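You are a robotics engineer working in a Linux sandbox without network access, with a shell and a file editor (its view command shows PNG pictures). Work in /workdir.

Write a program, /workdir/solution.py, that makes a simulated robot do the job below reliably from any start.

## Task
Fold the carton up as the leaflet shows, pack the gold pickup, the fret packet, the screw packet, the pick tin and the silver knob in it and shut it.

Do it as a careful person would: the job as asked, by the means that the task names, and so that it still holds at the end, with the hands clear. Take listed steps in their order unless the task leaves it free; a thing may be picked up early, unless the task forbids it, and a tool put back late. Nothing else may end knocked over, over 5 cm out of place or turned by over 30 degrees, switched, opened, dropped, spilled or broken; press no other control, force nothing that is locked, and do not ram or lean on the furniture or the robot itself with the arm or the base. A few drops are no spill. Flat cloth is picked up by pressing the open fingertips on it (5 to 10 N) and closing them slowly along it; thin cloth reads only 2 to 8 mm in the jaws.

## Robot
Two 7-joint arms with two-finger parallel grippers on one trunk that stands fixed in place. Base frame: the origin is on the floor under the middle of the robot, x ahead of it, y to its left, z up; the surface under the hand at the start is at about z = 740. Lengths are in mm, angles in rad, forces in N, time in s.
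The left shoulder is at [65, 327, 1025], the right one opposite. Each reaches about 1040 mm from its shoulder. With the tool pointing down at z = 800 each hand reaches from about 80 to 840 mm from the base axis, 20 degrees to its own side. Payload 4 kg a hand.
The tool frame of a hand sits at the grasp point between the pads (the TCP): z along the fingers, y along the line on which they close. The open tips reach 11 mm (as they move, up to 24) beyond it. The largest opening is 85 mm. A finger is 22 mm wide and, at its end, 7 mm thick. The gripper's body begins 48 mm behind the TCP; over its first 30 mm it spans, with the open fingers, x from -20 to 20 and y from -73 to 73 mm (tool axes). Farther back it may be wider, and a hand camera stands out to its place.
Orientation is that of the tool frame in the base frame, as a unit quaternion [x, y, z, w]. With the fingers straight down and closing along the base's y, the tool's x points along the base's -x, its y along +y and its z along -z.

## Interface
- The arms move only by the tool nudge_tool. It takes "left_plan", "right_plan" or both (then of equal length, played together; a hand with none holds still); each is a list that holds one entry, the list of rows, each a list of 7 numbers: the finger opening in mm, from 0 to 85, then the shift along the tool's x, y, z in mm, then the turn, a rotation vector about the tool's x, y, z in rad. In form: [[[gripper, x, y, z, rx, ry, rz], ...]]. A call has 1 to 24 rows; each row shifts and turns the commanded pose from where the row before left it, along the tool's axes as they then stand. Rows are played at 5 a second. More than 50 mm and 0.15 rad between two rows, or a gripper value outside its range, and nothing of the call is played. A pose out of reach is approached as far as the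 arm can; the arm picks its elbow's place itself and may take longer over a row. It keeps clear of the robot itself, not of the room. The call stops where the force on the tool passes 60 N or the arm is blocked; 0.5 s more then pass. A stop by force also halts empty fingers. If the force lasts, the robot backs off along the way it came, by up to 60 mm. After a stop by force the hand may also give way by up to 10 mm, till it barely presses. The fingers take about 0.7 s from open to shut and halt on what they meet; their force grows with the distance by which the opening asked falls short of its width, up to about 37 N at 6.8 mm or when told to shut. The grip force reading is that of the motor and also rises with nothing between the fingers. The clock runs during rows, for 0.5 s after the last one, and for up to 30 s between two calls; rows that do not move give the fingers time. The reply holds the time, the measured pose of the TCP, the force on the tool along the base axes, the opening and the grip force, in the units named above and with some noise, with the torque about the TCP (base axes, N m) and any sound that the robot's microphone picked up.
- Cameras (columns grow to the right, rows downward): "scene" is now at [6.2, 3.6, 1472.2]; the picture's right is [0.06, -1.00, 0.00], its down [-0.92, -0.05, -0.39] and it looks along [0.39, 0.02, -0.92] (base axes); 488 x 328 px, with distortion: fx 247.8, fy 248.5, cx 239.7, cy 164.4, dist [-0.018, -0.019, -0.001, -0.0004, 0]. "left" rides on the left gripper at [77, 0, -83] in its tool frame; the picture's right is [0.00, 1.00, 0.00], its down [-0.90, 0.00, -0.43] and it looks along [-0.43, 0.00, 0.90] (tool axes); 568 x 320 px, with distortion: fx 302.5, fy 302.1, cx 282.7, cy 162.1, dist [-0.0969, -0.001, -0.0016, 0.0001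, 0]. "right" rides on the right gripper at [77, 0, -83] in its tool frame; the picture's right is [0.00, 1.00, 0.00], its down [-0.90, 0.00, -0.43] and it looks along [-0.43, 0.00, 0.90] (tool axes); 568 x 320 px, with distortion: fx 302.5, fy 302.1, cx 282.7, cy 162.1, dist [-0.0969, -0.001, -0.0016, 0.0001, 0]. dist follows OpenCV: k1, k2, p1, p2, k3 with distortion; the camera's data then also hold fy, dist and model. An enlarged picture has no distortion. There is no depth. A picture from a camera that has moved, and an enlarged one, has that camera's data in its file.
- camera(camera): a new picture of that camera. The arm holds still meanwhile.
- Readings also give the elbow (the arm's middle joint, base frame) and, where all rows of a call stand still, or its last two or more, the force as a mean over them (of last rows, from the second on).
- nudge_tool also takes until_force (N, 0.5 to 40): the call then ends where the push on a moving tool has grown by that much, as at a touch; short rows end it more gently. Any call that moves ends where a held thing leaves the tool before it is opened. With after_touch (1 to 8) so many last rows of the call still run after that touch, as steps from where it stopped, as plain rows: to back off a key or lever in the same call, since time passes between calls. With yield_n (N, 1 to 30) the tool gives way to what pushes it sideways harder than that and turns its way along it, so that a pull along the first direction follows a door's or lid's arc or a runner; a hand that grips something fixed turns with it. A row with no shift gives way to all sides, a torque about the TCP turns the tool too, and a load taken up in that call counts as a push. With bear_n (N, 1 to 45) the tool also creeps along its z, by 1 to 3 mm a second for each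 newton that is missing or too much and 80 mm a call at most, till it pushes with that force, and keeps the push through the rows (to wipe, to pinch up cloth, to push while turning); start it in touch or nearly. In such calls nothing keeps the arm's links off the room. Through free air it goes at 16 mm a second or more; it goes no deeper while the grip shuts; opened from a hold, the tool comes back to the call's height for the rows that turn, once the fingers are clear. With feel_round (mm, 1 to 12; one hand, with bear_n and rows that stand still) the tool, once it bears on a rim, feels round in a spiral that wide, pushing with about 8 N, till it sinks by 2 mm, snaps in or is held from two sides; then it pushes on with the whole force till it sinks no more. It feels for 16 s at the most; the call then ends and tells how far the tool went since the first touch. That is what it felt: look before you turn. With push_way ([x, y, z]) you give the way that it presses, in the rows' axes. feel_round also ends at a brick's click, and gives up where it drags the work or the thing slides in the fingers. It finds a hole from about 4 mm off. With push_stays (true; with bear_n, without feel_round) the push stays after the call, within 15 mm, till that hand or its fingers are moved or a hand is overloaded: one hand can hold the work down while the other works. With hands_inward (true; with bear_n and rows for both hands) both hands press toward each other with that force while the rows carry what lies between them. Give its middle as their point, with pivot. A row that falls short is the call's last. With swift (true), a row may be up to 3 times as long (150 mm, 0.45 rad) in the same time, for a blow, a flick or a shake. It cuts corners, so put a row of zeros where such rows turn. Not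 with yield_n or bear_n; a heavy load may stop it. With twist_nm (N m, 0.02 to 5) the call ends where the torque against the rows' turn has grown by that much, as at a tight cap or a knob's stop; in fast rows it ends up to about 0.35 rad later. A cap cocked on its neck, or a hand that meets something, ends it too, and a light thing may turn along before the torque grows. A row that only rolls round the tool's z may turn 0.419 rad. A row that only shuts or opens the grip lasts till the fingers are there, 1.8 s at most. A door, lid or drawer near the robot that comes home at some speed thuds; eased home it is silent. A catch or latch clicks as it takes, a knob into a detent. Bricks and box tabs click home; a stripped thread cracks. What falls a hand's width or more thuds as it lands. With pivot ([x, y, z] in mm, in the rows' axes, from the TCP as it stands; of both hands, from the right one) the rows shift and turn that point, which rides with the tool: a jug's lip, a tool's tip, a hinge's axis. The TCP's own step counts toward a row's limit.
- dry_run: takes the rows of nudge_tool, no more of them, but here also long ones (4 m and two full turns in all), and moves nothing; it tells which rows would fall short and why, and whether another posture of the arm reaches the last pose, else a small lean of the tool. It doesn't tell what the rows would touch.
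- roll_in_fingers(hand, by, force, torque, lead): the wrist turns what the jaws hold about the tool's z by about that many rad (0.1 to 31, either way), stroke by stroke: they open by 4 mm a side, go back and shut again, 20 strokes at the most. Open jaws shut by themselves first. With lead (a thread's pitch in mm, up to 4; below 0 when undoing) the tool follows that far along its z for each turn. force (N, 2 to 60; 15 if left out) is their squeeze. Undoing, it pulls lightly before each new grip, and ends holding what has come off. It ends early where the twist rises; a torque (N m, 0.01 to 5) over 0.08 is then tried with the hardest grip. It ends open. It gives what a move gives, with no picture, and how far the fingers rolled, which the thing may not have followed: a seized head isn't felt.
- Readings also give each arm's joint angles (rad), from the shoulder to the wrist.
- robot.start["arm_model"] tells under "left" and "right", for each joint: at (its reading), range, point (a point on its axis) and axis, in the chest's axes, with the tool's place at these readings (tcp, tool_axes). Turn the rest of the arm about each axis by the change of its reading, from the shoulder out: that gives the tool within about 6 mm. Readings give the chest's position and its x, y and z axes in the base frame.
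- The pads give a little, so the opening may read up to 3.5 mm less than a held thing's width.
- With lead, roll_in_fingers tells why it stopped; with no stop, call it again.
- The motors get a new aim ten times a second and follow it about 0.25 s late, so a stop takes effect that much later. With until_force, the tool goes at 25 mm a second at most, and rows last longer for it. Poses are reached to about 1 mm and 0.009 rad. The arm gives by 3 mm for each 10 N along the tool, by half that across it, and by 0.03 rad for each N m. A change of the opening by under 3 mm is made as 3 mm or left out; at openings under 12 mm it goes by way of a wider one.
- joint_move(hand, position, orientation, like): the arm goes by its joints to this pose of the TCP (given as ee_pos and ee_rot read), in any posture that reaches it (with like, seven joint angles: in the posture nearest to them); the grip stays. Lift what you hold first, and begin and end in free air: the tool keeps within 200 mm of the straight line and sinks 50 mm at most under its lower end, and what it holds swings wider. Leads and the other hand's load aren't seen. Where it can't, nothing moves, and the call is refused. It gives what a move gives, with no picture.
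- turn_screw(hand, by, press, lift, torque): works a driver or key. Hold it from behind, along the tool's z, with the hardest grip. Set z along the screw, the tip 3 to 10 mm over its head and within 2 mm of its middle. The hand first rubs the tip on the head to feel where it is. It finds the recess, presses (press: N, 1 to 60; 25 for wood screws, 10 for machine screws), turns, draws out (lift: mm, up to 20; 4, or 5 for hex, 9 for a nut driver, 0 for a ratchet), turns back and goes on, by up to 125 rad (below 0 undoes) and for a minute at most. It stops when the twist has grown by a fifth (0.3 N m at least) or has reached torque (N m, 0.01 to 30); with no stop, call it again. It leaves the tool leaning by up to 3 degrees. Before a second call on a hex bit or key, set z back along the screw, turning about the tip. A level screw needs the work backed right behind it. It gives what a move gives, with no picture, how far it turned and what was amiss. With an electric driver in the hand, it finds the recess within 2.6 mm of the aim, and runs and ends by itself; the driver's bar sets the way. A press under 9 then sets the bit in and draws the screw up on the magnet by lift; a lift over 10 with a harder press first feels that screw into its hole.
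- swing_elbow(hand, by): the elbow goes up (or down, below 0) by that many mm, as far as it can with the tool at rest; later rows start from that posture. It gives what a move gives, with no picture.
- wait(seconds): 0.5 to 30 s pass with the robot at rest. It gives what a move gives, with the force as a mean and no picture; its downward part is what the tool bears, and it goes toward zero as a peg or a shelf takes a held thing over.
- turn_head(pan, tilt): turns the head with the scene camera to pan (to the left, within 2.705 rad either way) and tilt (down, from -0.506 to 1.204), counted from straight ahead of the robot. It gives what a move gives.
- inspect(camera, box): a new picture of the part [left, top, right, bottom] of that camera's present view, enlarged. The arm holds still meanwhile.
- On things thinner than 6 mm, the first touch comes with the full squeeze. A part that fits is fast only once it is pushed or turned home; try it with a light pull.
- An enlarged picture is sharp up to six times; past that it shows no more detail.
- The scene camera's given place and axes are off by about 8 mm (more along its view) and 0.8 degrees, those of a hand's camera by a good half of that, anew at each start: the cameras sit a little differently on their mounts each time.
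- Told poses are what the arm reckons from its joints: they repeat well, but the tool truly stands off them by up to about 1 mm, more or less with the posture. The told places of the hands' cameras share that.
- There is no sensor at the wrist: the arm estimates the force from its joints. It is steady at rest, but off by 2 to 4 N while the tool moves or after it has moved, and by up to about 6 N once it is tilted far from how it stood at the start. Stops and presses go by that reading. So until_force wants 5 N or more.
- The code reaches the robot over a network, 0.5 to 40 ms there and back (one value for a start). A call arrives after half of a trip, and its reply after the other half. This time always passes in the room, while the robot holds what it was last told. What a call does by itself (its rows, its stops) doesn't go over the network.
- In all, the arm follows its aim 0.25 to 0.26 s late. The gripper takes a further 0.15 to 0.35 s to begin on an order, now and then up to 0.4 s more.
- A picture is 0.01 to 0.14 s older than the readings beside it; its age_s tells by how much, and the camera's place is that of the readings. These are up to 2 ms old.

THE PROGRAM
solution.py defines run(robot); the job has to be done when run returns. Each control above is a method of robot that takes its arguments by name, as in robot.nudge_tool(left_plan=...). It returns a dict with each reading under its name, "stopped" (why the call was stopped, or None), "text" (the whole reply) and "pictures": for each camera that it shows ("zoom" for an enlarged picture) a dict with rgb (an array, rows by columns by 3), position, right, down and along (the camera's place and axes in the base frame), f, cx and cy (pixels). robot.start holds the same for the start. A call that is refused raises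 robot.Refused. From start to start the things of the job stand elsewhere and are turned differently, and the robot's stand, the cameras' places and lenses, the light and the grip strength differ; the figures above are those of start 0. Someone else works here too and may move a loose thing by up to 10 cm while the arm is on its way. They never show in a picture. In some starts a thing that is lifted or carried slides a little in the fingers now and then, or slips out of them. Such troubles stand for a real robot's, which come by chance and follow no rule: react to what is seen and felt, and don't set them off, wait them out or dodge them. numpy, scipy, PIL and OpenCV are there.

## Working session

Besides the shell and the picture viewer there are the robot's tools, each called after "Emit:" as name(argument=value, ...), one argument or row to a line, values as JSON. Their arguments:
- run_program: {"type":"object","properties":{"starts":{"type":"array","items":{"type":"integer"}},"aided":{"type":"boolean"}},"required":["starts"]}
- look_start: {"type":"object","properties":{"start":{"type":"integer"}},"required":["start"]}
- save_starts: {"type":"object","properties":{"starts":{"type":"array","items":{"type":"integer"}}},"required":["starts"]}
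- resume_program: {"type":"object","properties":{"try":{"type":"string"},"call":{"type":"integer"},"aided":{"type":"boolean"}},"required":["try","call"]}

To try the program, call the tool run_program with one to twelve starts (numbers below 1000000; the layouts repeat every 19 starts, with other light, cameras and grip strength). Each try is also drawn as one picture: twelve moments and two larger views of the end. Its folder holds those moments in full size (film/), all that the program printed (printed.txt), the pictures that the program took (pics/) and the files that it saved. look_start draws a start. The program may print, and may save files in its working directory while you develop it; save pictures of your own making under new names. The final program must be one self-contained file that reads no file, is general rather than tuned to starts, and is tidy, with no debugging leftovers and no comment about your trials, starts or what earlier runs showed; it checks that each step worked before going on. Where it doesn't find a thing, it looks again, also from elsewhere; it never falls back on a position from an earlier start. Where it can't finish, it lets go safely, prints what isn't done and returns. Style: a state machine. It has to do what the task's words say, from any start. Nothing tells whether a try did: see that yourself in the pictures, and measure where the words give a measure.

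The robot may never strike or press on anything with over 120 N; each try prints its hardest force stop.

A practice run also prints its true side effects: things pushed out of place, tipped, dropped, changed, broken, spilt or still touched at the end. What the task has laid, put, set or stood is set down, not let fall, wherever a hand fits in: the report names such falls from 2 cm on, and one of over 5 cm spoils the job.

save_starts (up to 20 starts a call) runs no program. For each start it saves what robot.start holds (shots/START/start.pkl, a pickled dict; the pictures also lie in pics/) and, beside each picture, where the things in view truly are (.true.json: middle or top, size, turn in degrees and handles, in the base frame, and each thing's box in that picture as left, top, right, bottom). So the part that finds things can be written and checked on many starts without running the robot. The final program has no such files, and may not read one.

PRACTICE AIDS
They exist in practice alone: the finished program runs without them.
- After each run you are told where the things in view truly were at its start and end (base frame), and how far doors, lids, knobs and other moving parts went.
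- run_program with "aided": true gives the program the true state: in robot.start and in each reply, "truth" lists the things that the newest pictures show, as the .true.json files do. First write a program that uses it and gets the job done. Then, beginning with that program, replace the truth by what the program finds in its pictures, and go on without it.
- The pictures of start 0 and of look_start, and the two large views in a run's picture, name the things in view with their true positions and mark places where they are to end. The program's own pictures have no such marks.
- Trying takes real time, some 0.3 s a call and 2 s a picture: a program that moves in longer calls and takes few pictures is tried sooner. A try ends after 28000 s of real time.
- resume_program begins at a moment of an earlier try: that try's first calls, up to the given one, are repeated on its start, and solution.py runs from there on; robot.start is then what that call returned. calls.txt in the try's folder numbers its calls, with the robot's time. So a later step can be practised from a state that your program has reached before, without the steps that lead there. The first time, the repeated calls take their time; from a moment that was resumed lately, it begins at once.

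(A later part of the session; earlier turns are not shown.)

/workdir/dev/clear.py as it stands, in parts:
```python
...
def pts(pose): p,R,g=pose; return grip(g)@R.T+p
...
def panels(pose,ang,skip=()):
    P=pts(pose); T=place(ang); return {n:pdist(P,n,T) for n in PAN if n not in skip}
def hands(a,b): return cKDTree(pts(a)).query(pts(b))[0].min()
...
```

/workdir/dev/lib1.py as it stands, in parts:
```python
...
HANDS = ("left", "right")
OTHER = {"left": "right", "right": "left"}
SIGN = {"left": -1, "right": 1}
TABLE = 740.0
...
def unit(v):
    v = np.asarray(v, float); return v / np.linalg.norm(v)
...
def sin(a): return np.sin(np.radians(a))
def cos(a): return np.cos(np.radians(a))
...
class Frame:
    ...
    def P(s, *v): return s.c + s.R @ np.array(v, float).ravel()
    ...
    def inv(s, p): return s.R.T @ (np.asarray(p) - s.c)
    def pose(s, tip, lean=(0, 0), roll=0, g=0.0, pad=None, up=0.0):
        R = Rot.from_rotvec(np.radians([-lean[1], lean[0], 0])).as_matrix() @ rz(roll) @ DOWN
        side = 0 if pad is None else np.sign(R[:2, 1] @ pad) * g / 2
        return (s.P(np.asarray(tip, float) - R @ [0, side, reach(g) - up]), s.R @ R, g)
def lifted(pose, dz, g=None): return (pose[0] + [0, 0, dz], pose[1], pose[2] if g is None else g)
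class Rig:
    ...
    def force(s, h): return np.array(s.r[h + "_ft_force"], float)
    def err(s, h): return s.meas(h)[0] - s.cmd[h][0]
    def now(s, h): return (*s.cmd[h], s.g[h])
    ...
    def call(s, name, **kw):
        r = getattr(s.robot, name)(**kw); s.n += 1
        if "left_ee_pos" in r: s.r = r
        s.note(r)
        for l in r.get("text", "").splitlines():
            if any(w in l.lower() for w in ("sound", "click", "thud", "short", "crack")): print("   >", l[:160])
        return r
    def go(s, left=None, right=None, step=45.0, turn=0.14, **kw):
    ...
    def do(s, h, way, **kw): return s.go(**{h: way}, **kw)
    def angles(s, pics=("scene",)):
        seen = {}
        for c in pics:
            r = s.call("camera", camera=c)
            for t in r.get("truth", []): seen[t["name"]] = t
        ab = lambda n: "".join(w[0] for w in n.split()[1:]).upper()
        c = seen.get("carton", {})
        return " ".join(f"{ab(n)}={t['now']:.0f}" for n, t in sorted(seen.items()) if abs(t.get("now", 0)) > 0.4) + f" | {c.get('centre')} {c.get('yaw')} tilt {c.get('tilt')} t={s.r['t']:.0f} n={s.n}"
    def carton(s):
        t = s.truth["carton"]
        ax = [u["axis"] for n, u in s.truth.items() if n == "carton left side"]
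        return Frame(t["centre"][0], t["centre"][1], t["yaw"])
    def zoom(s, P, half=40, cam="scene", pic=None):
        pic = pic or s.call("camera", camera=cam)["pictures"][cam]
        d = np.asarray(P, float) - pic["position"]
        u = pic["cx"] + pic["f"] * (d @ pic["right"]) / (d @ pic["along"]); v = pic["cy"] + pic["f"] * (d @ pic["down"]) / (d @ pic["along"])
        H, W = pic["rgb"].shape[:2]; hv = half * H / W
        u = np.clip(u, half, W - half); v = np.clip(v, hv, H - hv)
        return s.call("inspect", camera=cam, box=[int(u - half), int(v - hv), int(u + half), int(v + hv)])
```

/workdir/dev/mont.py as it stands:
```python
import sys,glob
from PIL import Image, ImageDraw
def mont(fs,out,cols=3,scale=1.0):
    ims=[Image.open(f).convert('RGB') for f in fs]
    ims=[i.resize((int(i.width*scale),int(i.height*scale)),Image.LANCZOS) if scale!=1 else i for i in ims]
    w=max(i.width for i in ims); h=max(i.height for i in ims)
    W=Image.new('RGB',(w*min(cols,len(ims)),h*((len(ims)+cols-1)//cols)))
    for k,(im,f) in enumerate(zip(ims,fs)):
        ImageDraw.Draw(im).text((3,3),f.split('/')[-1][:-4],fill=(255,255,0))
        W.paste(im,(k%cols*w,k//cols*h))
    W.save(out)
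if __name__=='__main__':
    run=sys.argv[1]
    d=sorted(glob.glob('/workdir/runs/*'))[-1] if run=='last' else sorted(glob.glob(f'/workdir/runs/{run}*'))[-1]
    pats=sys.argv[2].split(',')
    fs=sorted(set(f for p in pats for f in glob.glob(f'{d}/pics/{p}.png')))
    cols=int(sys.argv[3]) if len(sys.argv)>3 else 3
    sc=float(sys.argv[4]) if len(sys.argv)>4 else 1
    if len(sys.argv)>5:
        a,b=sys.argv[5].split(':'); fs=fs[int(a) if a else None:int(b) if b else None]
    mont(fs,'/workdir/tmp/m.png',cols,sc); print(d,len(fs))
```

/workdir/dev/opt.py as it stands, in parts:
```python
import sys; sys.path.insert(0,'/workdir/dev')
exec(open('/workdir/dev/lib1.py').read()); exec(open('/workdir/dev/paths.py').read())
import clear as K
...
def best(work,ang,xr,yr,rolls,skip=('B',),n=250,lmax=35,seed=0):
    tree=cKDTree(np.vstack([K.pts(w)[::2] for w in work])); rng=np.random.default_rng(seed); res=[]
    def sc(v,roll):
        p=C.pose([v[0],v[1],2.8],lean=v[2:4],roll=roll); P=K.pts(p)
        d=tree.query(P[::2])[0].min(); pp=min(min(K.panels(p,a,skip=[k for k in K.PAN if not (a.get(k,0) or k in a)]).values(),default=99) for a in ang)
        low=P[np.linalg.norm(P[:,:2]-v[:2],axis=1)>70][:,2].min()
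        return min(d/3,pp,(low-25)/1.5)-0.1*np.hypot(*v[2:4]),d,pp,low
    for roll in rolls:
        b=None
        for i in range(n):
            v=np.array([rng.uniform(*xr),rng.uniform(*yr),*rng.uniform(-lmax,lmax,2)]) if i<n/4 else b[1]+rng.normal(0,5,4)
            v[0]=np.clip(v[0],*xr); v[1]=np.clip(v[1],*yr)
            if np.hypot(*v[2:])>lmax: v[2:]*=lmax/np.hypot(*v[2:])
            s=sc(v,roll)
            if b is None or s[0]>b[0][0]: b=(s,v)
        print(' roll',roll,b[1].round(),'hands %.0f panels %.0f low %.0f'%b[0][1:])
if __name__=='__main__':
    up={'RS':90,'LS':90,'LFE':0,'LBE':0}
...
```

```bash
cd /workdir; python3 - <<'EOF'
s=open('dev/lib1.py').read()
s=s.replace('''    def pose(s, tip, lean=(0, 0), roll=0, g=0.0, pad=None, up=0.0):''','''    def poke(s, point, normal, lean=(0, 0), roll=0):
        """closed fingers whose tip just touches the plane through point from the side of normal"""
        R = s.R.T @ s.pose(point, lean, roll)[1]; n = unit(normal)
        return s.pose(np.asarray(point, float) + n * (11 * abs(n @ R[:, 0]) + 5.3 * abs(n @ R[:, 1])), lean, roll)
    def pose(s, tip, lean=(0, 0), roll=0, g=0.0, pad=None, up=0.0):''')
s=s.replace('''        t = s.truth["carton"]
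        ax = [u["axis"] for n, u in s.truth.items() if n == "carton left side"]
        return Frame(t["centre"][0], t["centre"][1], t["yaw"])''','''        T = {}
        for c in ("scene",):
            for t in s.call("camera", camera=c).get("truth", []): T[t["name"]] = t
        pv = {"left side": (-101.5, 0), "right side": (101.5, 0), "front wall": (0, -69.1), "back wall": (0, 69.1)}
        t = T.get("carton") or s.truth["carton"]
        A = [(0, 0)] + [v for k, v in pv.items() if "carton " + k in T]; B = [t["centre"][:2]] + [T["carton " + k]["pivot"][:2] for k in pv if "carton " + k in T]
        a = np.array(A) @ [1, 1j]; b = np.array(B) @ [1, 1j]
        if len(a) < 3: return Frame(*t["centre"][:2], t["yaw"])
        w = np.sum((b - b.mean()) * np.conj(a - a.mean())) / np.sum(abs(a - a.mean())**2)
        th = (np.angle(w) * len(a) + np.radians(t["yaw"])) / (len(a) + 1); c = b.mean() - np.exp(1j * th) * a.mean()
        return Frame(c.real, c.imag, np.degrees(th))''')
open('dev/lib1.py','w').write(s)
EOF
cat > dev/paths.py <<'EOF'
def lift_path(C, hinge, out, w, end, roll=0, press=8.0, g=40):
    """the pad of one open finger takes a flat panel by its edge and swings it up"""
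    h, u = np.array(hinge, float), np.array(out, float)
    at = lambda d, z, lean=6: C.pose([*(h + d * u), z], lean=lean * u, roll=roll, g=g, pad=u)
    r, q = w - press, w - 9
    start = [at(w + 6, 30), at(w + 6, 5), at(w + 6, -1.5), at(w + 6, -1.5), at(w + 1, -1.5), at(w - 2, -1.5)] + [at(r, -1.5)] * 3
    quick = [at(r * cos(a), (r + 3) * sin(a)) for a in (17, 33, 50)]
    rest = [at(q * cos(a) + 1.4, 1.4 + q * sin(a), lean) for a, lean in ((62, 12), (end, 18))]
    return start + quick + rest + [at(q * cos(end) + 20, w + 20, 18)]
def fold_path(C, hinge, out, r, angles, roll=0, lean=30):
    """closed fingers push a raised panel over from behind"""
    h, u = np.array([*hinge, 1.4]), np.array([*out, 0.0]); z = np.array([0, 0, 1.0]); way = []
    for a in angles:
        d, n = u * cos(a) + z * sin(a), u * sin(a) - z * cos(a)
        way.append(C.poke(h + r * d + 1.4 * n, n, lean * u[:2], roll))
    return way
def ear_path(C, sx, sy, angles, r=44, z=12):
    out = []
    for a in angles:
        d = np.array([-sx * sin(a), sy * cos(a)]); n = np.array([sx * cos(a), sy * sin(a)])
        c = np.array([sx * 101.5, sy * 65.8]) + r * d + n * (1.4 + 12 * abs(n[0]) + 11 * abs(n[1]))
        out.append(C.pose([*c, z], lean=(0, sy * np.interp(a, [0, 90], [0, 10]))))
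    return out
def roll_path(C, X, roll):
    """the back finger rolls the inner wall over while the front finger keeps the front wall upright"""
    out = []
    for a, lam in ((110, 25), (90, 25), (70, 25), (50, 25), (30, 25), (15, 25), (0, 22), (-15, 18), (-30, 12), (-45, 6), (-60, 0)):
        hy, hz = np.interp(a, [-90, 90], [-62.2, -69.1]), np.interp(a, [-90, 0, 90], [48.4, 53, 55.3])
        y, z = hy + 36 * cos(a) - 2 * sin(a), hz + 36 * sin(a) + 2 * cos(a)
        g = min(50, (y + 71) / cos(lam)) if a < 16 else 50
        out.append(C.pose([X, y, z], lean=(0, -lam), roll=roll, g=g, pad=(0, 1)))
    return out
def hold_pose(C, xy, lean, z, roll=0): return C.poke([*xy, 2.8 + z], [0, 0, 1], lean, roll)
def pin(g, C, hand, xy, lean, worker, depth=12, roll=0):
    """one hand pins the card down while the other goes to hover over its work"""
    o = OTHER[hand]; H = lambda z: hold_pose(C, xy, lean, z, roll)
    up = lambda h: lifted(g.now(h), max(0, TABLE + 100 - g.cmd[h][0][2]))
    g.go(**{hand: [up(hand), H(75), H(12), H(-depth), H(-depth)], o: [up(o), lifted(worker, max(0, TABLE + 100 - worker[0][2]))]})
def drag(g, x, y, yaw):
    for i in range(6):
        C = g.carton(); d = np.array([x, y, yaw]) - [*C.c[:2], C.yaw]
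        if np.hypot(*d[:2]) < 8 and abs(d[2]) < 3: return C
        d *= 1.25; m = np.hypot(*d[:2]) + abs(d[2]) * 1.6
        if m > 110: d *= 110 / m; m = 110
        def two(u, s, z):
            c = C.c[:2] + u * d[:2]; a = (u - 0.5) * d[2]
            return Frame(*c, -90 + a).pose([s * 90, 0, z], lean=(s * 8, 0))
        us = np.linspace(0, 1, int(m / 5) + 3)
        g.go(**{h: [two(0, SIGN[h], z) for z in (60, 12, -3, -3)] + [two(u, SIGN[h], -3) for u in us] + [two(1, SIGN[h], -3), two(1, SIGN[h], 60)] for h in HANDS})
    return g.carton()
EOF
cat > dev/e11.py <<'EOF'
def side(g, C, hand, end, hold):
    s = SIGN[hand]; o = OTHER[hand]
    way = lift_path(C, (s * 101.5, 15), (s, 0), 47.8, 78)
    pin(g, C, o, (s * 8, -15), (-s * 25, -6), way[0], depth=14)
    print("pin", g.force(o), g.err(o), g.err(hand))
    g.do(hand, way); print("lift", g.err(hand), g.err(o), g.angles())
    F = lambda A, r=37: fold_path(C, (s * 101.5, 15), (s, 0), r, A)
    g.do(hand, [lifted(F([25], 56)[0], 45)] * 2 + F([25], 56) + F([25, 40, 55, 70, 85, 100, 115, 130, end - 8, end, end, end]))
    print("fold", C.R.T @ g.force(hand), C.R.T @ g.err(hand), g.angles())
    g.call("wait", seconds=hold); print("held", C.R.T @ g.force(hand), g.angles())
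    g.do(hand, F([130, 110, 90, 70, 60]) + [lifted(F([60])[0], 60)]); print("free", g.angles())
def ear(g, C, hand, sy, end, hold=0):
    s = SIGN[hand]; o = OTHER[hand]
    way = ear_path(C, s, sy, [-45, *np.linspace(-25, end, 11), end])
    pin(g, C, o, (-s * 25, -sy * 35), (-s * 16, -sy * 14), way[0], depth=9)
    g.do(hand, way); print("ear", s, sy, end, C.R.T @ g.force(hand), C.R.T @ g.err(hand), g.err(o), g.angles())
    back = ear_path(C, s, sy, [end - 20, 110, 90, 70, 55])
    g.do(hand, back + [lifted(back[-1], 70)]); print("free", g.angles())
def run(robot):
    g = Rig(robot)
    C = drag(g, 450, 180, -90); print(C.c, C.yaw)
    side(g, C, "right", 152, 10)
    side(g, C, "left", 144, 28)
    C = g.carton(); print(C.c, C.yaw)
    ear(g, C, "left", 1, 140); ear(g, C, "left", -1, 150)
    ear(g, C, "right", 1, 155); ear(g, C, "right", -1, 160)
    g.go(**{h: [lifted(g.now(h), 80), C.pose([SIGN[h] * 220, 0, 170])] for h in HANDS})
    print(g.angles()); g.zoom(C.P(0, 0, 20), 55)
EOF
cat dev/lib1.py dev/paths.py dev/e11.py > solution.py
cat > dev/chk.py <<'EOF'
import sys; sys.path.insert(0,'/workdir/dev')
exec(open('/workdir/dev/opt.py').read().split("if __name__")[0])
def rep(name,work,hold,ang):
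    print(name,'hands %.0f'%min(K.hands(w,hold) for w in work),{k:round(v) for k,v in K.panels(hold,ang).items() if v<15 and k!='B'})
EOF
python3 - <<'EOF'
exec(open('/workdir/dev/chk.py').read())
H=hold_pose(C,(8,-15),(-25,-6),0)
rep('lift',lift_path(C,(101.5,15),(1,0),47.8,78)[-5:],H,{'LS':90})
rep('fold',fold_path(C,(101.5,15),(1,0),37,[90,120,150]),H,{'LS':90})
for sy in (1,-1): rep('ear',ear_path(C,1,sy,[60,90,120,150,160]),hold_pose(C,(-25,-35*sy),(-16,-14*sy),0),{'LS':90,'LFE':80,'LBE':80})
for a,p in zip([-45,0,45,90,120,150],ear_path(C,1,-1,[-45,0,45,90,120,150])): print(a,{k:round(v,1) for k,v in K.panels(p,{'RS':90,'RFE':a}).items() if v<12})
for a,p in zip([25,36,60,90,120,150],fold_path(C,(101.5,15),(1,0),37,[25,36,60,90,120,150])): print(a,{k:round(v,1) for k,v in K.panels(p,{'RS':a}).items() if v<12},K.pts(p)[:,2].min())
print(K.panels(fold_path(C,(101.5,15),(1,0),56,[25])[0],{'RS':40})['RS'])
EOF
```

```text
lift hands 27 {}
fold hands 37 {}
ear hands 42 {'LS': 13, 'LFE': 3}
ear hands 51 {'LS': 13, 'LBE': 3}
-45 {'RFE': np.float64(0.0)}
0 {'RFE': np.float64(0.0), 'FW': np.float64(11.3)}
45 {'RFE': np.float64(0.0), 'FW': np.float64(8.6), 'WT': np.float64(8.2), 'IW': np.float64(8.7)}
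90 {'B': np.float64(10.7), 'RFE': np.float64(0.2), 'FW': np.float64(7.3)}
120 {'B': np.float64(7.3), 'RFE': np.float64(0.8), 'FW': np.float64(7.3)}
150 {'B': np.float64(7.3), 'RFE': np.float64(0.2)}
25 {'RS': np.float64(0.0)} 9.183304237072218
36 {'RS': np.float64(0.0)} 15.448339400751994
60 {'RS': np.float64(0.0)} 27.44293994002422
90 {'RS': np.float64(0.0)} 35.75
120 {'RS': np.float64(0.0)} 32.81793994002423
150 {'RS': np.float64(0.0)} 18.46243556529821
7.841750148684192
```

```bash
cd /workdir; sed -i 's/(-s \* 25, -sy \* 35), (-s \* 16, -sy \* 14)/(-s * 15, -sy * 28), (-s * 18, -sy * 10)/' dev/e11.py; cat dev/lib1.py dev/paths.py dev/e11.py > solution.py
```

```text
(no output)
```

Emit:
run_program(
  starts=[14],
  aided=true,
)

```text
start 14: the program ran to its end; ended at 106 s after 47 calls; force stops 0; side effects: none; picture: runs/019_start14/film.png
truly, at the start (base frame, mm): carton middle [511.0, 166.0, 741.0], turned -82.0 degrees; gold pickup middle [638.0, -194.0, 751.0], turned -97.0 degrees; carton inside top [512.0, 167.0, 743.0], turned -82.0 degrees; fret packet middle [576.0, -67.0, 749.0], turned 77.0 degrees; screw packet middle [324.0, -63.0, 750.0], turned -50.0 degrees; pick tin middle [418.0, -87.0, 748.0], turned 30.0 degrees; silver knob middle [441.0, -157.0, 750.0], turned 164.0 degrees; carton left side middle [492.0, 290.0, 741.0], turned to 0.0 degrees (shut 90.0, open 0.0); carton front wall middle [419.0, 153.0, 741.0], turned to -0.0 degrees (shut 90.0, open 0.0); carton back wall middle [602.0, 180.0, 741.0], turned to -0.0 degrees (shut 90.0, open 0.0); carton wall top middle [392.0, 149.0, 741.0], turned to -0.0 degrees (shut 90.0, open 0.0); carton left front ear middle [399.0, 276.0, 741.0], turned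 to -0.0 degrees (shut 90.0, open 0.0); carton left back ear middle [584.0, 303.0, 741.0], turned to 0.0 degrees (shut 90.0, open 0.0); carton inner wall middle [366.0, 145.0, 741.0], turned to 0.0 degrees (shut 90.0, open 0.0); carton right side middle [529.0, 43.0, 741.0], turned to 0.0 degrees (shut 90.0, open 0.0); carton lid middle [689.0, 193.0, 741.0], turned to -0.0 degrees (shut 90.0, open 0.0)
truly, at the end (base frame, mm): carton middle [457.0, 182.0, 742.0], turned -88.0 degrees; gold pickup middle [638.0, -194.0, 751.0], turned -97.0 degrees; carton inside top [459.0, 182.0, 743.0], turned -88.0 degrees; fret packet middle [576.0, -67.0, 749.0], turned 77.0 degrees; screw packet middle [324.0, -63.0, 750.0], turned -50.0 degrees; pick tin middle [418.0, -87.0, 748.0], turned 30.0 degrees; silver knob middle [441.0, -157.0, 750.0], turned 164.0 degrees; carton left side middle [453.0, 286.0, 765.0], turned to 81.7 degrees (shut 90.0, open 0.0); carton right side middle [461.0, 77.0, 765.0], turned to 81.3 degrees (shut 90.0, open 0.0); carton right back ear middle [532.0, 105.0, 769.0], turned to 76.7 degrees (shut 90.0, open 0.0); carton left back ear middle [530.0, 266.0, 768.0], turned to 67.1 degrees (shut 90.0, open 0.0); carton right front ear middle [389.0, 102.0, 769.0], turned to 79.6 degrees (shut 90.0, open 0.0); carton left front ear middle [379.0, 256.0, 769.0], turned to 71.8 degrees (shut 90.0, open 0.0); carton right lid wing middle [645.0, 75.0, 742.0], turned to 0.0 degrees (shut 90.0, open 0.0); carton left lid wing middle [635.0, 304.0, 742.0], turned to 0.0 degrees (shut 90.0, open 0.0); carton back wall middle [550.0, 186.0, 742.0], turned to 0.0 degrees (shut 90.0, open 0.0)
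truly, parts that move: carton left side turns from 90 (shut) to 0 (open) degrees: 0 at the start, 0 to 140.7 on the way, 81.7 at the end; carton front wall turns from 90 (shut) to 0 (open) degrees: -0 at the start, -0 to 0.1 on the way, 0 at the end; carton back wall turns from 90 (shut) to 0 (open) degrees: -0 at the start, -0 to 0.1 on the way, 0 at the end; carton wall top turns from 90 (shut) to 0 (open) degrees: -0 at the start, -0 to -0 on the way, -0 at the end; carton left front ear turns from 90 (shut) to 0 (open) degrees: -0 at the start, -13 to 141.5 on the way, 71.8 at the end; carton left back ear turns from 90 (shut) to 0 (open) degrees: 0 at the start, -13 to 133.3 on the way, 67.1 at the end; carton inner wall turns from 90 (shut) to 0 (open) degrees: 0 at the start, 0 to 0 on the way, -0 at the end; carton right side turns from 90 (shut) to 0 (open) degrees: 0 at the start, 0 to 146 on the way, 81.3 at the end
[457.  179.2 740. ] -87.73433031766527
pin [-4.2  0.7 25.6] [-0.3 -0.8 11.2] [-0.9 -0.1  0.2]
lift [-0.5  0.3 -0.2] [-0.2 -0.6 11.1] RS=29 | [457.0, 179.0, 741.0] -88.0 tilt 0 t=15 n=7
fold [ 9.1 -1.6  8.3] [ 2.7 -0.3  3.9] RBE=-18 RFE=-18 RS=143 | [457.0, 180.0, 741.0] -87.0 tilt 0 t=18 n=9
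held [ 6.6 -0.4  6. ] RBE=-28 RFE=-28 RS=146 | [458.0, 181.0, 741.0] -87.0 tilt 0 t=29 n=11
free RBE=-12 RFE=-12 RS=87 | [458.0, 181.0, 741.0] -87.0 tilt 0 t=31 n=13
pin [ 0.1 -6.1 19.3] [ 1.4  1.6 12.4] [-0.4 -0.5  0.5]
lift [-0.8 -0.4 -0.4] [ 1.5  1.6 12.4] LS=33 RFE=-12 RS=87 | [458.0, 181.0, 741.0] -87.0 tilt 0 t=37 n=16
fold [-6.3 -1.3  2.5] [-2.4 -0.3  1.4] LBE=-10 LFE=-10 LS=140 RFE=-12 RS=87 | [458.0, 181.0, 741.0] -88.0 tilt 0 t=41 n=18
held [-5.5 -0.4  1.8] LBE=-13 LFE=-13 LS=141 RFE=-12 RS=87 | [458.0, 181.0, 741.0] -88.0 tilt 0 t=70 n=20
free LBE=-1 LFE=-1 LS=84 RFE=-12 RS=87 | [458.0, 181.0, 741.0] -88.0 tilt 0 t=72 n=22
[458.  180.8 740. ] -87.72463105477709
ear -1 1 140 [ 0.4 -0.3  0.8] [ 0.4 -1.1  0.3] [0.5 1.4 7.9] LBE=133 LFE=-1 LS=85 RFE=-12 RS=86 | [458.0, 181.0, 741.0] -88.0 tilt 0 t=78 n=26
free LBE=67 LS=83 RFE=-12 RS=86 | [458.0, 181.0, 741.0] -88.0 tilt 0 t=80 n=28
ear -1 -1 150 [ 0.4 -0.3 -2.1] [ 0.9 -0.6 -0. ] [1.  0.7 8.3] LBE=67 LFE=142 LS=84 RBE=-12 RS=86 | [458.0, 182.0, 741.0] -88.0 tilt 0 t=86 n=31
free LBE=67 LFE=72 LS=82 RBE=-12 RS=86 | [458.0, 182.0, 741.0] -88.0 tilt 0 t=88 n=33
ear 1 1 155 [ 0.2  1.1 -0.3] [-0.1 -0.7 -0. ] [-0.2 -1.1  6.5] LBE=67 LFE=72 LS=82 RBE=150 RS=82 | [458.0, 182.0, 741.0] -88.0 tilt 0 t=94 n=36
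free LBE=67 LFE=72 LS=82 RBE=77 RS=81 | [458.0, 182.0, 741.0] -88.0 tilt 0 t=96 n=38
ear 1 -1 160 [-0.6  0.6 -1.9] [-1.  -0.1  0.3] [-0.8 -1.4  6.7] LBE=67 LFE=72 LS=82 RBE=77 RFE=155 RS=82 | [457.0, 182.0, 741.0] -88.0 tilt 0 t=102 n=41
free LBE=67 LFE=72 LS=82 RBE=77 RFE=80 RS=81 | [457.0, 182.0, 741.0] -88.0 tilt 0 t=104 n=43
LBE=67 LFE=72 LS=82 RBE=77 RFE=80 RS=81 | [457.0, 182.0, 742.0] -88.0 tilt 0 t=106 n=45
```

```bash
cd /workdir; tail -4 runs/019_start14/calls.txt | cut -c1-150; python3 dev/mont.py 019 '*zoom' 1 1.5
```

```text
44 106.4 s nudge_tool
45 106.4 s camera
46 106.4 s camera
47 106.5 s inspect
/workdir/runs/019_start14 1
```

View /workdir/tmp/m.png

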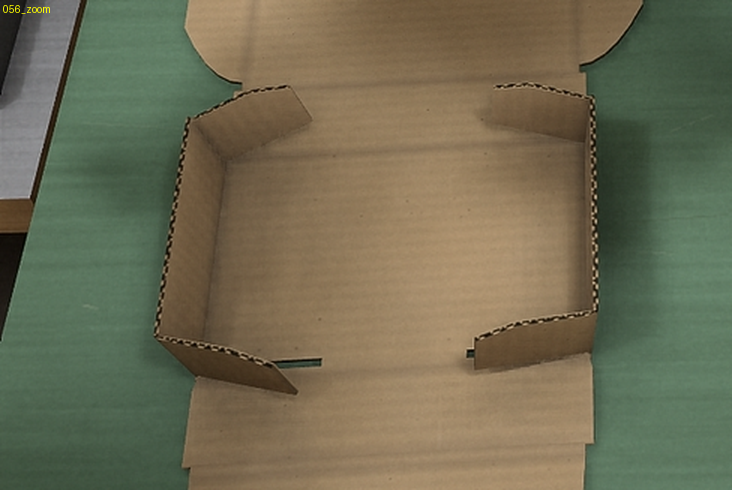

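```bash
cd /workdir; python3 - <<'EOF'
s=open('dev/paths.py').read()
a=s.index('def roll_path'); b=s.index('def hold_pose')
s=s[:a]+'''def top_hinge(a): return np.array([np.interp(a, [-90, 0, 90], [-62.2, -64.2, -69.1]), np.interp(a, [-90, 0, 90], [48.4, 53.3, 55.3])])
def front_lift(C, X, roll, press=6):
    at = lambda y, z, lean=6: C.pose([X, y, z], lean=(0, -lean), roll=roll, g=40, pad=(0, -1))
    e = -167.3; r = 98.2 - press
    way = [at(e - 6, 30), at(e - 6, 5), at(e - 6, -1.5), at(e - 6, -1.5), at(e - 1, -1.5), at(e + 2, -1.5)] + [at(e + press, -1.5)] * 2
    way += [at(-69.1 - q * cos(a), q * sin(a), l) for a, q, l in ((9, r, 6), (20, r - 2, 6), (32, r - 6, 8), (45, 82, 12), (58, 80, 16), (70, 80, 20), (82, 82, 22))]
    for a in (80, 60, 40, 20, 5):
        way.append(at(*(top_hinge(a) + 33 * np.array([cos(a), sin(a)]) + 1.4 * np.array([-sin(a), cos(a)])), 22))
    return way
def roll_path(C, X, roll):
    """the back finger rolls the inner wall over while the front finger keeps the front wall upright"""
    at = lambda y, z, lam, g: C.pose([X, y, z], lean=(0, -lam), roll=roll, g=g, pad=(0, 1))
    out = [at(-135, 110, 25, 50), at(-135, 66, 25, 50), at(-110, 70, 25, 50), at(-90, 80, 25, 50)]
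    for a, lam in ((90, 25), (70, 25), (50, 25), (30, 25), (15, 25), (0, 22), (-15, 18), (-30, 12), (-45, 6), (-60, 0), (-72, 0)):
        y, z = top_hinge(a) + 35 * np.array([cos(a), sin(a)]) + (1.4 + 5.3 * max(0, sin(a - lam))) * np.array([-sin(a), cos(a)])
        out.append(at(y, z, lam, min(50, (y + 71) / cos(lam)) if a < 16 else 50))
    return out
'''+s[b:]
open('dev/paths.py','w').write(s)
EOF
cat > dev/e12.py <<'EOF'
def run(robot):
    g = Rig(robot); C = Frame(457.3, 182, -87.8)
    way = front_lift(C, 15, -90)
    pin(g, C, "left", (-10, 40), (-14, 20), way[0], depth=14)
    print("pin", g.force("left"), g.err("left"), g.err("right"), g.r["right_joint angles"])
    g.do("right", way[:15]); print("lift", g.err("right"), g.angles())
    g.do("right", way[15:]); print("over", C.R.T @ g.force("right"), g.err("right"), g.angles()); g.zoom(C.P(0, -40, 40), 55)
    R = roll_path(C, 15, -90)
    g.do("right", way[:-4:-1] + [lifted(way[-4], 30), R[0]]); print("free", g.angles())
    for a, b in ((1, 7), (7, 10), (10, 12), (12, 15)):
        g.do("right", [w for w in R[a:b] for _ in (0, 1)], step=12); print("roll", b, C.R.T @ g.force("right"), g.err("right"), g.r["right_gripper_width"], g.angles()); g.zoom(C.P(0, -40, 40), 55)
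    P = lambda gg, z=14: C.pose([15, -65.6, z], roll=-90, g=gg)
    g.do("right", [P(14)] * 3 + [P(5)] * 5); print("pinch", C.R.T @ g.force("right"), g.r["right_gripper_width"], g.angles())
    g.do("right", [P(30)] * 4 + [P(30, 90)]); print("free", g.angles()); g.zoom(C.P(0, -40, 40), 55)
EOF
cat dev/lib1.py dev/paths.py dev/e12.py > solution.py
python3 - <<'EOF'
exec(open('/workdir/dev/chk.py').read())
e={'RS':90,'LS':90,'LFE':80,'LBE':80,'RFE':90,'RBE':80}
H=hold_pose(C,(-10,40),(-14,20),0)
rep('lift',front_lift(C,15,-90)[-5:],H,e)
rep('roll',roll_path(C,15,-90)[-8:],H,e)
for p in roll_path(C,15,-90)[:4]: print({k:round(float(v),1) for k,v in K.panels(p,{**e,'FW':46,'WT':20,'IW':18}).items() if v<12})
print([round(p[2]) for p in roll_path(C,15,-90)])
EOF
```

```text
lift hands 16 {'LBE': 6}
roll hands 8 {'LBE': 6}
{}
{}
{'IW': 0.0}
{}
[50, 50, 50, 50, 50, 50, 50, 50, 44, 45, 43, 39, 34, 27, 21]
```

```bash
cd /workdir; sed -i 's/(-10, 40), (-14, 20)/(-3, 45), (-3, 33)/; s/(C, 15, -90)/(C, 25, -90)/; s/\[15, -65.6/[25, -65.6/' dev/e12.py; cat dev/lib1.py dev/paths.py dev/e12.py > solution.py
python3 - <<'EOF'
exec(open('/workdir/dev/chk.py').read())
e={'RS':90,'LS':90,'LFE':80,'LBE':80,'RFE':90,'RBE':80}
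H=hold_pose(C,(-3,45),(-3,33),0)
rep('lift',front_lift(C,25,-90)[-5:],H,e)
rep('roll',roll_path(C,25,-90)[-8:],H,e)
EOF
```

```text
lift hands 9 {'BW': 13}
roll hands 35 {'BW': 13}
```

Emit:
resume_program(
  try="runs/019_start14",
  call=45,
  aided=true,
)

```text
start 14: the program ran to its end; ended at 134 s after 31 calls; force stops 0; side effects: spares is still touched; picture: runs/020_start14/film.png
truly, at the start (base frame, mm): carton middle [511.0, 166.0, 741.0], turned -82.0 degrees; gold pickup middle [638.0, -194.0, 751.0], turned -97.0 degrees; carton inside top [512.0, 167.0, 743.0], turned -82.0 degrees; fret packet middle [576.0, -67.0, 749.0], turned 77.0 degrees; screw packet middle [324.0, -63.0, 750.0], turned -50.0 degrees; pick tin middle [418.0, -87.0, 748.0], turned 30.0 degrees; silver knob middle [441.0, -157.0, 750.0], turned 164.0 degrees; carton left side middle [492.0, 290.0, 741.0], turned to 0.0 degrees (shut 90.0, open 0.0); carton front wall middle [419.0, 153.0, 741.0], turned to -0.0 degrees (shut 90.0, open 0.0); carton back wall middle [602.0, 180.0, 741.0], turned to -0.0 degrees (shut 90.0, open 0.0); carton wall top middle [392.0, 149.0, 741.0], turned to -0.0 degrees (shut 90.0, open 0.0); carton left front ear middle [399.0, 276.0, 741.0], turned to -0.0 degrees (shut 90.0, open 0.0); carton left back ear middle [584.0, 303.0, 741.0], turned to 0.0 degrees (shut 90.0, open 0.0); carton inner wall middle [366.0, 145.0, 741.0], turned to 0.0 degrees (shut 90.0, open 0.0); carton right side middle [529.0, 43.0, 741.0], turned to 0.0 degrees (shut 90.0, open 0.0); carton lid middle [689.0, 193.0, 741.0], turned to -0.0 degrees (shut 90.0, open 0.0)
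truly, at the end (base frame, mm): carton middle [459.0, 181.0, 741.0], turned -87.0 degrees; gold pickup middle [638.0, -194.0, 751.0], turned -97.0 degrees; carton inside top [461.0, 181.0, 743.0], turned -87.0 degrees; fret packet middle [576.0, -67.0, 749.0], turned 77.0 degrees; screw packet middle [324.0, -63.0, 750.0], turned -50.0 degrees; pick tin middle [418.0, -87.0, 748.0], turned 30.0 degrees; silver knob middle [441.0, -157.0, 750.0], turned 164.0 degrees; carton back wall middle [552.0, 185.0, 741.0], turned to 0.3 degrees (shut 90.0, open 0.0); carton left back ear middle [532.0, 265.0, 768.0], turned to 67.1 degrees (shut 90.0, open 0.0); carton right back ear middle [535.0, 105.0, 768.0], turned to 76.7 degrees (shut 90.0, open 0.0); carton right front ear middle [392.0, 101.0, 769.0], turned to 79.5 degrees (shut 90.0, open 0.0); carton front wall middle [367.0, 176.0, 742.0], turned to -0.0 degrees (shut 90.0, open 0.0); carton left side middle [455.0, 286.0, 765.0], turned to 81.7 degrees (shut 90.0, open 0.0); carton wall top middle [340.0, 175.0, 742.0], turned to 7.3 degrees (shut 90.0, open 0.0); carton right side middle [464.0, 76.0, 765.0], turned to 81.3 degrees (shut 90.0, open 0.0); carton lid middle [640.0, 189.0, 742.0], turned to -0.2 degrees (shut 90.0, open 0.0)
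truly, parts that move: carton left side turns from 90 (shut) to 0 (open) degrees: 0 at the start, 0 to 140.7 on the way, 81.7 at the end; carton front wall turns from 90 (shut) to 0 (open) degrees: -0 at the start, -0 to 0.1 on the way, -0 at the end; carton back wall turns from 90 (shut) to 0 (open) degrees: -0 at the start, -0 to 0.3 on the way, 0.3 at the end; carton wall top turns from 90 (shut) to 0 (open) degrees: -0 at the start, -0 to 7.3 on the way, 7.3 at the end; carton left front ear turns from 90 (shut) to 0 (open) degrees: -0 at the start, -13 to 141.5 on the way, 71.7 at the end; carton left back ear turns from 90 (shut) to 0 (open) degrees: 0 at the start, -13 to 133.3 on the way, 67.1 at the end; carton inner wall turns from 90 (shut) to 0 (open) degrees: 0 at the start, 0 to 2 on the way, 2 at the end; carton right side turns from 90 (shut) to 0 (open) degrees: 0 at the start, 0 to 146 on the way, 81.3 at the end
pin [-5.6  3.  25.6] [-0.4 -0.6 12.2] [ 0.1 -0.3  0. ] [0.932, 0.761, -0.382, 1.501, 0.449, 0.93, 0.126]
lift [-0.  -0.6 -0.6] LBE=67 LS=82 RBE=77 RFE=80 RS=81 WT=7 | [459.0, 181.0, 741.0] -87.0 tilt 0 t=114 n=3
over [ 0.5 -0.6 -0.5] [ 0.4 -0.6 -1.2] LBE=67 LFE=72 LS=82 RBE=77 RFE=80 RS=81 | [459.0, 181.0, 741.0] -87.0 tilt 0 t=116 n=5
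free IW=2 LBE=67 LS=82 RBE=77 RS=81 WT=7 | [459.0, 181.0, 741.0] -87.0 tilt 0 t=118 n=9
roll 7 [-0.4 -0.7 -0.3] [-0.4 -0.2 -0.8] 50.1 IW=2 LBE=67 LFE=72 LS=82 RBE=77 RFE=80 WT=7 | [459.0, 181.0, 741.0] -87.0 tilt 0 t=124 n=11
roll 10 [-0.6 -1.4  0.9] [ 0.5 -0.9 -0.6] 44.0 IW=2 LBE=67 LFE=72 RBE=77 RFE=80 RS=81 WT=7 | [459.0, 181.0, 741.0] -87.0 tilt 0 t=126 n=15
roll 12 [0.6 0.6 0.2] [ 0.7 -1.1 -1.3] 40.0 IW=2 LBE=67 LFE=72 RBE=77 RFE=80 RS=81 WT=7 | [459.0, 181.0, 741.0] -87.0 tilt 0 t=127 n=19
roll 15 [0.8 0.9 0.4] [-0.5 -0.9 -0.7] 20.4 IW=2 LBE=67 LFE=72 RBE=77 RFE=80 RS=81 WT=7 | [459.0, 181.0, 741.0] -87.0 tilt 0 t=129 n=23
pinch [ 0.3  1.4 -0.3] 5.3 IW=2 LBE=67 LFE=72 RBE=77 RFE=80 RS=81 WT=7 | [459.0, 181.0, 741.0] -87.0 tilt 0 t=132 n=27
free LBE=67 LS=82 RBE=77 RFE=80 RS=81 WT=7 | [459.0, 181.0, 741.0] -87.0 tilt 0 t=134 n=29
```

```bash
cd /workdir; cat > dev/e13.py <<'EOF'
def run(robot):
    g = Rig(robot); C = Frame(457.3, 182, -87.8)
    at = lambda y, z, lean=6, gg=40: C.pose([15, y, z], lean=(0, -lean), roll=-90, g=gg, pad=(0, -1))
    e = -167.3
    pin(g, C, "left", (-3, 30), (-3, 25), at(e - 6, 30), depth=16)
    short = lambda: " ".join(w for w in g.angles().split() if w[:2] in ("FW", "WT", "IW") or w[0] in "[" or w[-1] == "]")
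    for press, steps in ((6, (3, 6, 9, 14, 20)), (10, (3, 6, 9, 14, 20)), (10, (9, 20)), (13, (5, 12, 20))):
        r = 98.2 - press
        g.do("right", [at(e - 6, 30), at(e - 6, 5), at(e - 6, -1.5), at(e - 6, -1.5), at(e - 1, -1.5), at(e + 2, -1.5)] + [at(e + press, -1.5)] * 3)
        print("pre", press, C.R.T @ g.force("right"), C.R.T @ g.err("right"), short())
        g.do("right", [at(-69.1 - r * cos(a), r * sin(a)) for a in steps])
        print("  up", steps, C.R.T @ g.force("right"), C.R.T @ g.err("right"), short())
        g.do("right", [at(e - 15, 35), at(e - 15, 70), at(e + 10, 70), at(e + 10, 0), at(e + 10, 0), at(e + 10, 30)], step=25)
        print("  flat", short()); C = g.carton()
EOF
cat dev/lib1.py dev/paths.py dev/e13.py > solution.py
```

```text
(no output)
```

Emit:
resume_program(
  try="runs/019_start14",
  call=45,
  aided=true,
)

```text
start 14: the program ran to its end; ended at 136 s after 29 calls; force stops 0; side effects: spares is still touched; picture: runs/021_start14/film.png
truly, at the start (base frame, mm): carton middle [511.0, 166.0, 741.0], turned -82.0 degrees; gold pickup middle [638.0, -194.0, 751.0], turned -97.0 degrees; carton inside top [512.0, 167.0, 743.0], turned -82.0 degrees; fret packet middle [576.0, -67.0, 749.0], turned 77.0 degrees; screw packet middle [324.0, -63.0, 750.0], turned -50.0 degrees; pick tin middle [418.0, -87.0, 748.0], turned 30.0 degrees; silver knob middle [441.0, -157.0, 750.0], turned 164.0 degrees; carton left side middle [492.0, 290.0, 741.0], turned to 0.0 degrees (shut 90.0, open 0.0); carton front wall middle [419.0, 153.0, 741.0], turned to -0.0 degrees (shut 90.0, open 0.0); carton back wall middle [602.0, 180.0, 741.0], turned to -0.0 degrees (shut 90.0, open 0.0); carton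 wall top middle [392.0, 149.0, 741.0], turned to -0.0 degrees (shut 90.0, open 0.0); carton left front ear middle [399.0, 276.0, 741.0], turned to -0.0 degrees (shut 90.0, open 0.0); carton left back ear middle [584.0, 303.0, 741.0], turned to 0.0 degrees (shut 90.0, open 0.0); carton inner wall middle [366.0, 145.0, 741.0], turned to 0.0 degrees (shut 90.0, open 0.0); carton right side middle [529.0, 43.0, 741.0], turned to 0.0 degrees (shut 90.0, open 0.0); carton lid middle [689.0, 193.0, 741.0], turned to -0.0 degrees (shut 90.0, open 0.0)
truly, at the end (base frame, mm): carton middle [462.0, 180.0, 741.0], turned -87.0 degrees; gold pickup middle [638.0, -194.0, 751.0], turned -97.0 degrees; carton inside top [464.0, 180.0, 743.0], turned -87.0 degrees; fret packet middle [576.0, -67.0, 749.0], turned 77.0 degrees; screw packet middle [324.0, -63.0, 750.0], turned -50.0 degrees; pick tin middle [418.0, -87.0, 748.0], turned 30.0 degrees; silver knob middle [441.0, -157.0, 750.0], turned 164.0 degrees; carton inner wall middle [316.0, 172.0, 742.0], turned to 0.1 degrees (shut 90.0, open 0.0); carton wall top middle [343.0, 174.0, 742.0], turned to -0.1 degrees (shut 90.0, open 0.0); carton back wall middle [555.0, 185.0, 742.0], turned to 0.3 degrees (shut 90.0, open 0.0); carton front wall middle [369.0, 175.0, 742.0], turned to -0.0 degrees (shut 90.0, open 0.0); carton left back ear middle [534.0, 265.0, 768.0], turned to 67.1 degrees (shut 90.0, open 0.0); carton right back ear middle [538.0, 105.0, 768.0], turned to 76.7 degrees (shut 90.0, open 0.0); carton right front ear middle [395.0, 100.0, 769.0], turned to 79.5 degrees (shut 90.0, open 0.0); carton left side middle [456.0, 285.0, 765.0], turned to 81.7 degrees (shut 90.0, open 0.0); carton left front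 ear middle [383.0, 253.0, 769.0], turned to 71.7 degrees (shut 90.0, open 0.0)
truly, parts that move: carton left side turns from 90 (shut) to 0 (open) degrees: 0 at the start, 0 to 81.7 on the way, 81.7 at the end; carton front wall turns from 90 (shut) to 0 (open) degrees: -0 at the start, -0 to 10.5 on the way, -0 at the end; carton back wall turns from 90 (shut) to 0 (open) degrees: -0 at the start, -0 to 0.3 on the way, 0.3 at the end; carton wall top turns from 90 (shut) to 0 (open) degrees: -0 at the start, -0.1 to 12.6 on the way, -0.1 at the end; carton left front ear turns from 90 (shut) to 0 (open) degrees: -0 at the start, -0 to 71.8 on the way, 71.7 at the end; carton left back ear turns from 90 (shut) to 0 (open) degrees: 0 at the start, 0 to 67.1 on the way, 67.1 at the end; carton inner wall turns from 90 (shut) to 0 (open) degrees: 0 at the start, 0 to 12.1 on the way, 0.1 at the end; carton right side turns from 90 (shut) to 0 (open) degrees: 0 at the start, 0 to 81.3 on the way, 81.3 at the end
pre 6 [ 1.5 -6.8  6.2] [-0.8 -5.6  1.9] [457.0, 741.0]
  up (3, 6, 9, 14, 20) [ 0.2 -5.9 -1.1] [-0.4 -5.2 -1.8] FW=10 IW=7 WT=8 [458.0, 741.0]
  flat [458.0, 741.0]
pre 10 [  1.  -11.4   4.5] [-1.  -8.7  1.6] [458.0, 741.0]
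  up (3, 6, 9, 14, 20) [ 1.2 -8.8  0.8] [-0.  -7.2 -1. ] FW=8 IW=9 WT=9 [460.0, 741.0]
  flat [460.0, 741.0]
pre 10 [  0.5 -12.7   5.9] [-1.3 -9.   1.5] [460.0, 741.0]
  up (9, 20) [ 2.8 -9.5 -0.8] [-0.2 -7.8 -1.5] FW=8 IW=9 WT=10 [461.0, 741.0]
  flat [461.0, 741.0]
pre 13 [  2.1 -14.6   5.5] [ -0.8 -11.3   1.4] [461.0, 741.0]
  up (5, 12, 20) [  0.9 -13.4   1.6] [-0.5 -9.6 -1. ] FW=5 IW=12 WT=13 [462.0, 741.0]
  flat [462.0, 741.0]
```

```bash
cd /workdir; python3 - <<'EOF'
s=open('dev/paths.py').read()
a=s.index('def top_hinge'); b=s.index('def hold_pose')
s=s[:a]+'''def inner_wall(wall, top, r):
    """(y, z) of a point on the outer face of the inner wall, and that face's normal, at these crease angles"""
    d = lambda a: np.array([-cos(a), sin(a)])
    n = d(wall + 2 * top - 90)
    return np.array([-69.1, 1.4]) + 47 * d(wall) + 6.9 * d(wall + top) + r * d(wall + 2 * top) + 1.4 * n, n
def front_lift(C, X, roll, press=8):
    at = lambda y, z, lean=6: C.pose([X, y, z], lean=(0, -lean), roll=roll, g=40, pad=(0, -1))
    e = -167.3; r = 98.2 - press
    way = [at(e - 6, 30), at(e - 6, 5), at(e - 6, -1.5), at(e - 6, -1.5), at(e - 1, -1.5), at(e + 2, -1.5)] + [at(e + press, -1.5)] * 3
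    way += [at(-69.1 - r * cos(a), r * sin(a)) for a in (3.5, 8, 14, 21)]
    way += [at(*inner_wall(a, b, q)[0], l) for a, b, q, l in ((20, 12, 38, 8), (30, 15, 35, 12), (42, 19, 32, 17), (54, 23, 32, 22), (66, 28, 32, 26), (78, 33, 32, 30), (90, 38, 32, 30), (90, 45, 32, 30))]
    return way
def roll_path(C, X, roll):
    """the back finger rolls the inner wall over while the front finger keeps the front wall upright"""
    at = lambda y, z, lam, g: C.pose([X, y, z], lean=(0, -lam), roll=roll, g=g, pad=(0, 1))
    out = [at(-135, 110, 25, 50), at(-135, 66, 25, 50)]
    for a, b, lam in ((46, 18, 25), (58, 23, 25), (70, 28, 25), (80, 32, 25), (90, 37, 25), (90, 45, 22), (90, 52, 18), (90, 60, 12), (90, 68, 6), (90, 75, 0), (90, 81, 0)):
        p, n = inner_wall(a, b, 32 if b < 50 else 35)
        y, z = p + n * 5.3 * max(0, -n @ [cos(lam), sin(lam)])
        out.append(at(y, z, lam, min(50, (y + 71) / cos(lam)) if b > 35 else 50))
    return out
'''+s[b:]
open('dev/paths.py','w').write(s)
EOF
cat > dev/e12.py <<'EOF'
def run(robot):
    g = Rig(robot); C = Frame(457.3, 182, -87.8)
    way = front_lift(C, 25, -90)
    pin(g, C, "left", (-3, 45), (-3, 30), way[0], depth=16)
    g.do("right", way[:17]); print("lift", g.err("right"), g.angles())
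    g.do("right", way[17:]); print("over", C.R.T @ g.force("right"), g.err("right"), g.angles()); g.zoom(C.P(0, -40, 40), 55)
    C = g.carton(); R = roll_path(C, 25, -90)
    g.do("right", way[:-6:-1] + [lifted(way[-5], 40), R[0]]); print("free", g.angles())
    if g.truth["carton front wall"]["now"] < 20: return
    for a, b in ((1, 6), (6, 8), (8, 10), (10, 13)):
        g.do("right", [w for w in R[a:b] for _ in (0, 1)], step=12); print("roll", b, C.R.T @ g.force("right"), g.err("right"), g.r["right_gripper_width"], g.angles()); g.zoom(C.P(0, -40, 40), 55)
    P = lambda gg, z=14: C.pose([25, -65.6, z], roll=-90, g=gg)
    g.do("right", [P(14)] * 3 + [P(5)] * 5); print("pinch", C.R.T @ g.force("right"), g.r["right_gripper_width"], g.angles())
    g.do("right", [P(30)] * 4 + [P(30, 90)]); print("free", g.angles()); g.zoom(C.P(0, -40, 40), 55)
EOF
cat dev/lib1.py dev/paths.py dev/e12.py > solution.py
```

```text
(no output)
```

Emit:
resume_program(
  try="runs/019_start14",
  call=45,
  aided=true,
)

```text
start 14: the program ran to its end; ended at 118 s after 10 calls; force stops 0; side effects: spares is still touched; picture: runs/022_start14/film.png
truly, at the start (base frame, mm): carton middle [511.0, 166.0, 741.0], turned -82.0 degrees; gold pickup middle [638.0, -194.0, 751.0], turned -97.0 degrees; carton inside top [512.0, 167.0, 743.0], turned -82.0 degrees; fret packet middle [576.0, -67.0, 749.0], turned 77.0 degrees; screw packet middle [324.0, -63.0, 750.0], turned -50.0 degrees; pick tin middle [418.0, -87.0, 748.0], turned 30.0 degrees; silver knob middle [441.0, -157.0, 750.0], turned 164.0 degrees; carton left side middle [492.0, 290.0, 741.0], turned to 0.0 degrees (shut 90.0, open 0.0); carton front wall middle [419.0, 153.0, 741.0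], turned to -0.0 degrees (shut 90.0, open 0.0); carton back wall middle [602.0, 180.0, 741.0], turned to -0.0 degrees (shut 90.0, open 0.0); carton wall top middle [392.0, 149.0, 741.0], turned to -0.0 degrees (shut 90.0, open 0.0); carton left front ear middle [399.0, 276.0, 741.0], turned to -0.0 degrees (shut 90.0, open 0.0); carton left back ear middle [584.0, 303.0, 741.0], turned to 0.0 degrees (shut 90.0, open 0.0); carton inner wall middle [366.0, 145.0, 741.0], turned to 0.0 degrees (shut 90.0, open 0.0); carton right side middle [529.0, 43.0, 741.0], turned to 0.0 degrees (shut 90.0, open 0.0); carton lid middle [689.0, 193.0, 741.0], turned to -0.0 degrees (shut 90.0, open 0.0)
truly, at the end (base frame, mm): carton middle [459.0, 181.0, 741.0], turned -87.0 degrees; gold pickup middle [638.0, -194.0, 751.0], turned -97.0 degrees; carton inside top [461.0, 181.0, 743.0], turned -87.0 degrees; fret packet middle [576.0, -67.0, 749.0], turned 77.0 degrees; screw packet middle [324.0, -63.0, 750.0], turned -50.0 degrees; pick tin middle [418.0, -87.0, 748.0], turned 30.0 degrees; silver knob middle [441.0, -157.0, 750.0], turned 164.0 degrees; carton back wall middle [552.0, 185.0, 741.0], turned to 0.3 degrees (shut 90.0, open 0.0); carton left back ear middle [531.0, 265.0, 768.0], turned to 67.1 degrees (shut 90.0, open 0.0); carton right back ear middle [535.0, 105.0, 768.0], turned to 76.7 degrees (shut 90.0, open 0.0); carton left side middle [454.0, 286.0, 765.0], turned to 81.7 degrees (shut 90.0, open 0.0); carton inner wall middle [313.0, 174.0, 742.0], turned to -0.6 degrees (shut 90.0, open 0.0); carton right side middle [464.0, 76.0, 765.0], turned to 81.3 degrees (shut 90.0, open 0.0); carton lid middle [639.0, 189.0, 742.0], turned to -0.2 degrees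 (shut 90.0, open 0.0); carton wall top middle [339.0, 175.0, 742.0], turned to -0.6 degrees (shut 90.0, open 0.0); carton front wall middle [366.0, 176.0, 742.0], turned to 1.0 degrees (shut 90.0, open 0.0)
truly, parts that move: carton left side turns from 90 (shut) to 0 (open) degrees: 0 at the start, 0 to 81.7 on the way, 81.7 at the end; carton front wall turns from 90 (shut) to 0 (open) degrees: -0 at the start, -0 to 1 on the way, 1 at the end; carton back wall turns from 90 (shut) to 0 (open) degrees: -0 at the start, -0 to 0.3 on the way, 0.3 at the end; carton wall top turns from 90 (shut) to 0 (open) degrees: -0 at the start, -0.7 to -0 on the way, -0.6 at the end; carton left front ear turns from 90 (shut) to 0 (open) degrees: -0 at the start, -0 to 71.8 on the way, 71.7 at the end; carton left back ear turns from 90 (shut) to 0 (open) degrees: 0 at the start, 0 to 67.1 on the way, 67.1 at the end; carton inner wall turns from 90 (shut) to 0 (open) degrees: 0 at the start, -0.6 to 0 on the way, -0.6 at the end; carton right side turns from 90 (shut) to 0 (open) degrees: 0 at the start, 0 to 81.3 on the way, 81.3 at the end
lift [-0.8 -0.3 -0.4] FW=1 IW=-1 LBE=67 LS=82 RBE=77 RFE=80 RS=81 WT=-1 | [459.0, 181.0, 741.0] -87.0 tilt 0 t=114 n=3
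over [-0.8 -1.4  0.8] [-0.2 -0.5 -0.9] FW=1 LBE=67 LFE=72 LS=82 RBE=77 RFE=80 RS=81 WT=-1 | [459.0, 181.0, 741.0] -87.0 tilt 0 t=116 n=5
free FW=1 IW=-1 LBE=67 LS=82 RBE=77 RS=81 WT=-1 | [459.0, 181.0, 741.0] -87.0 tilt 0 t=118 n=10
```

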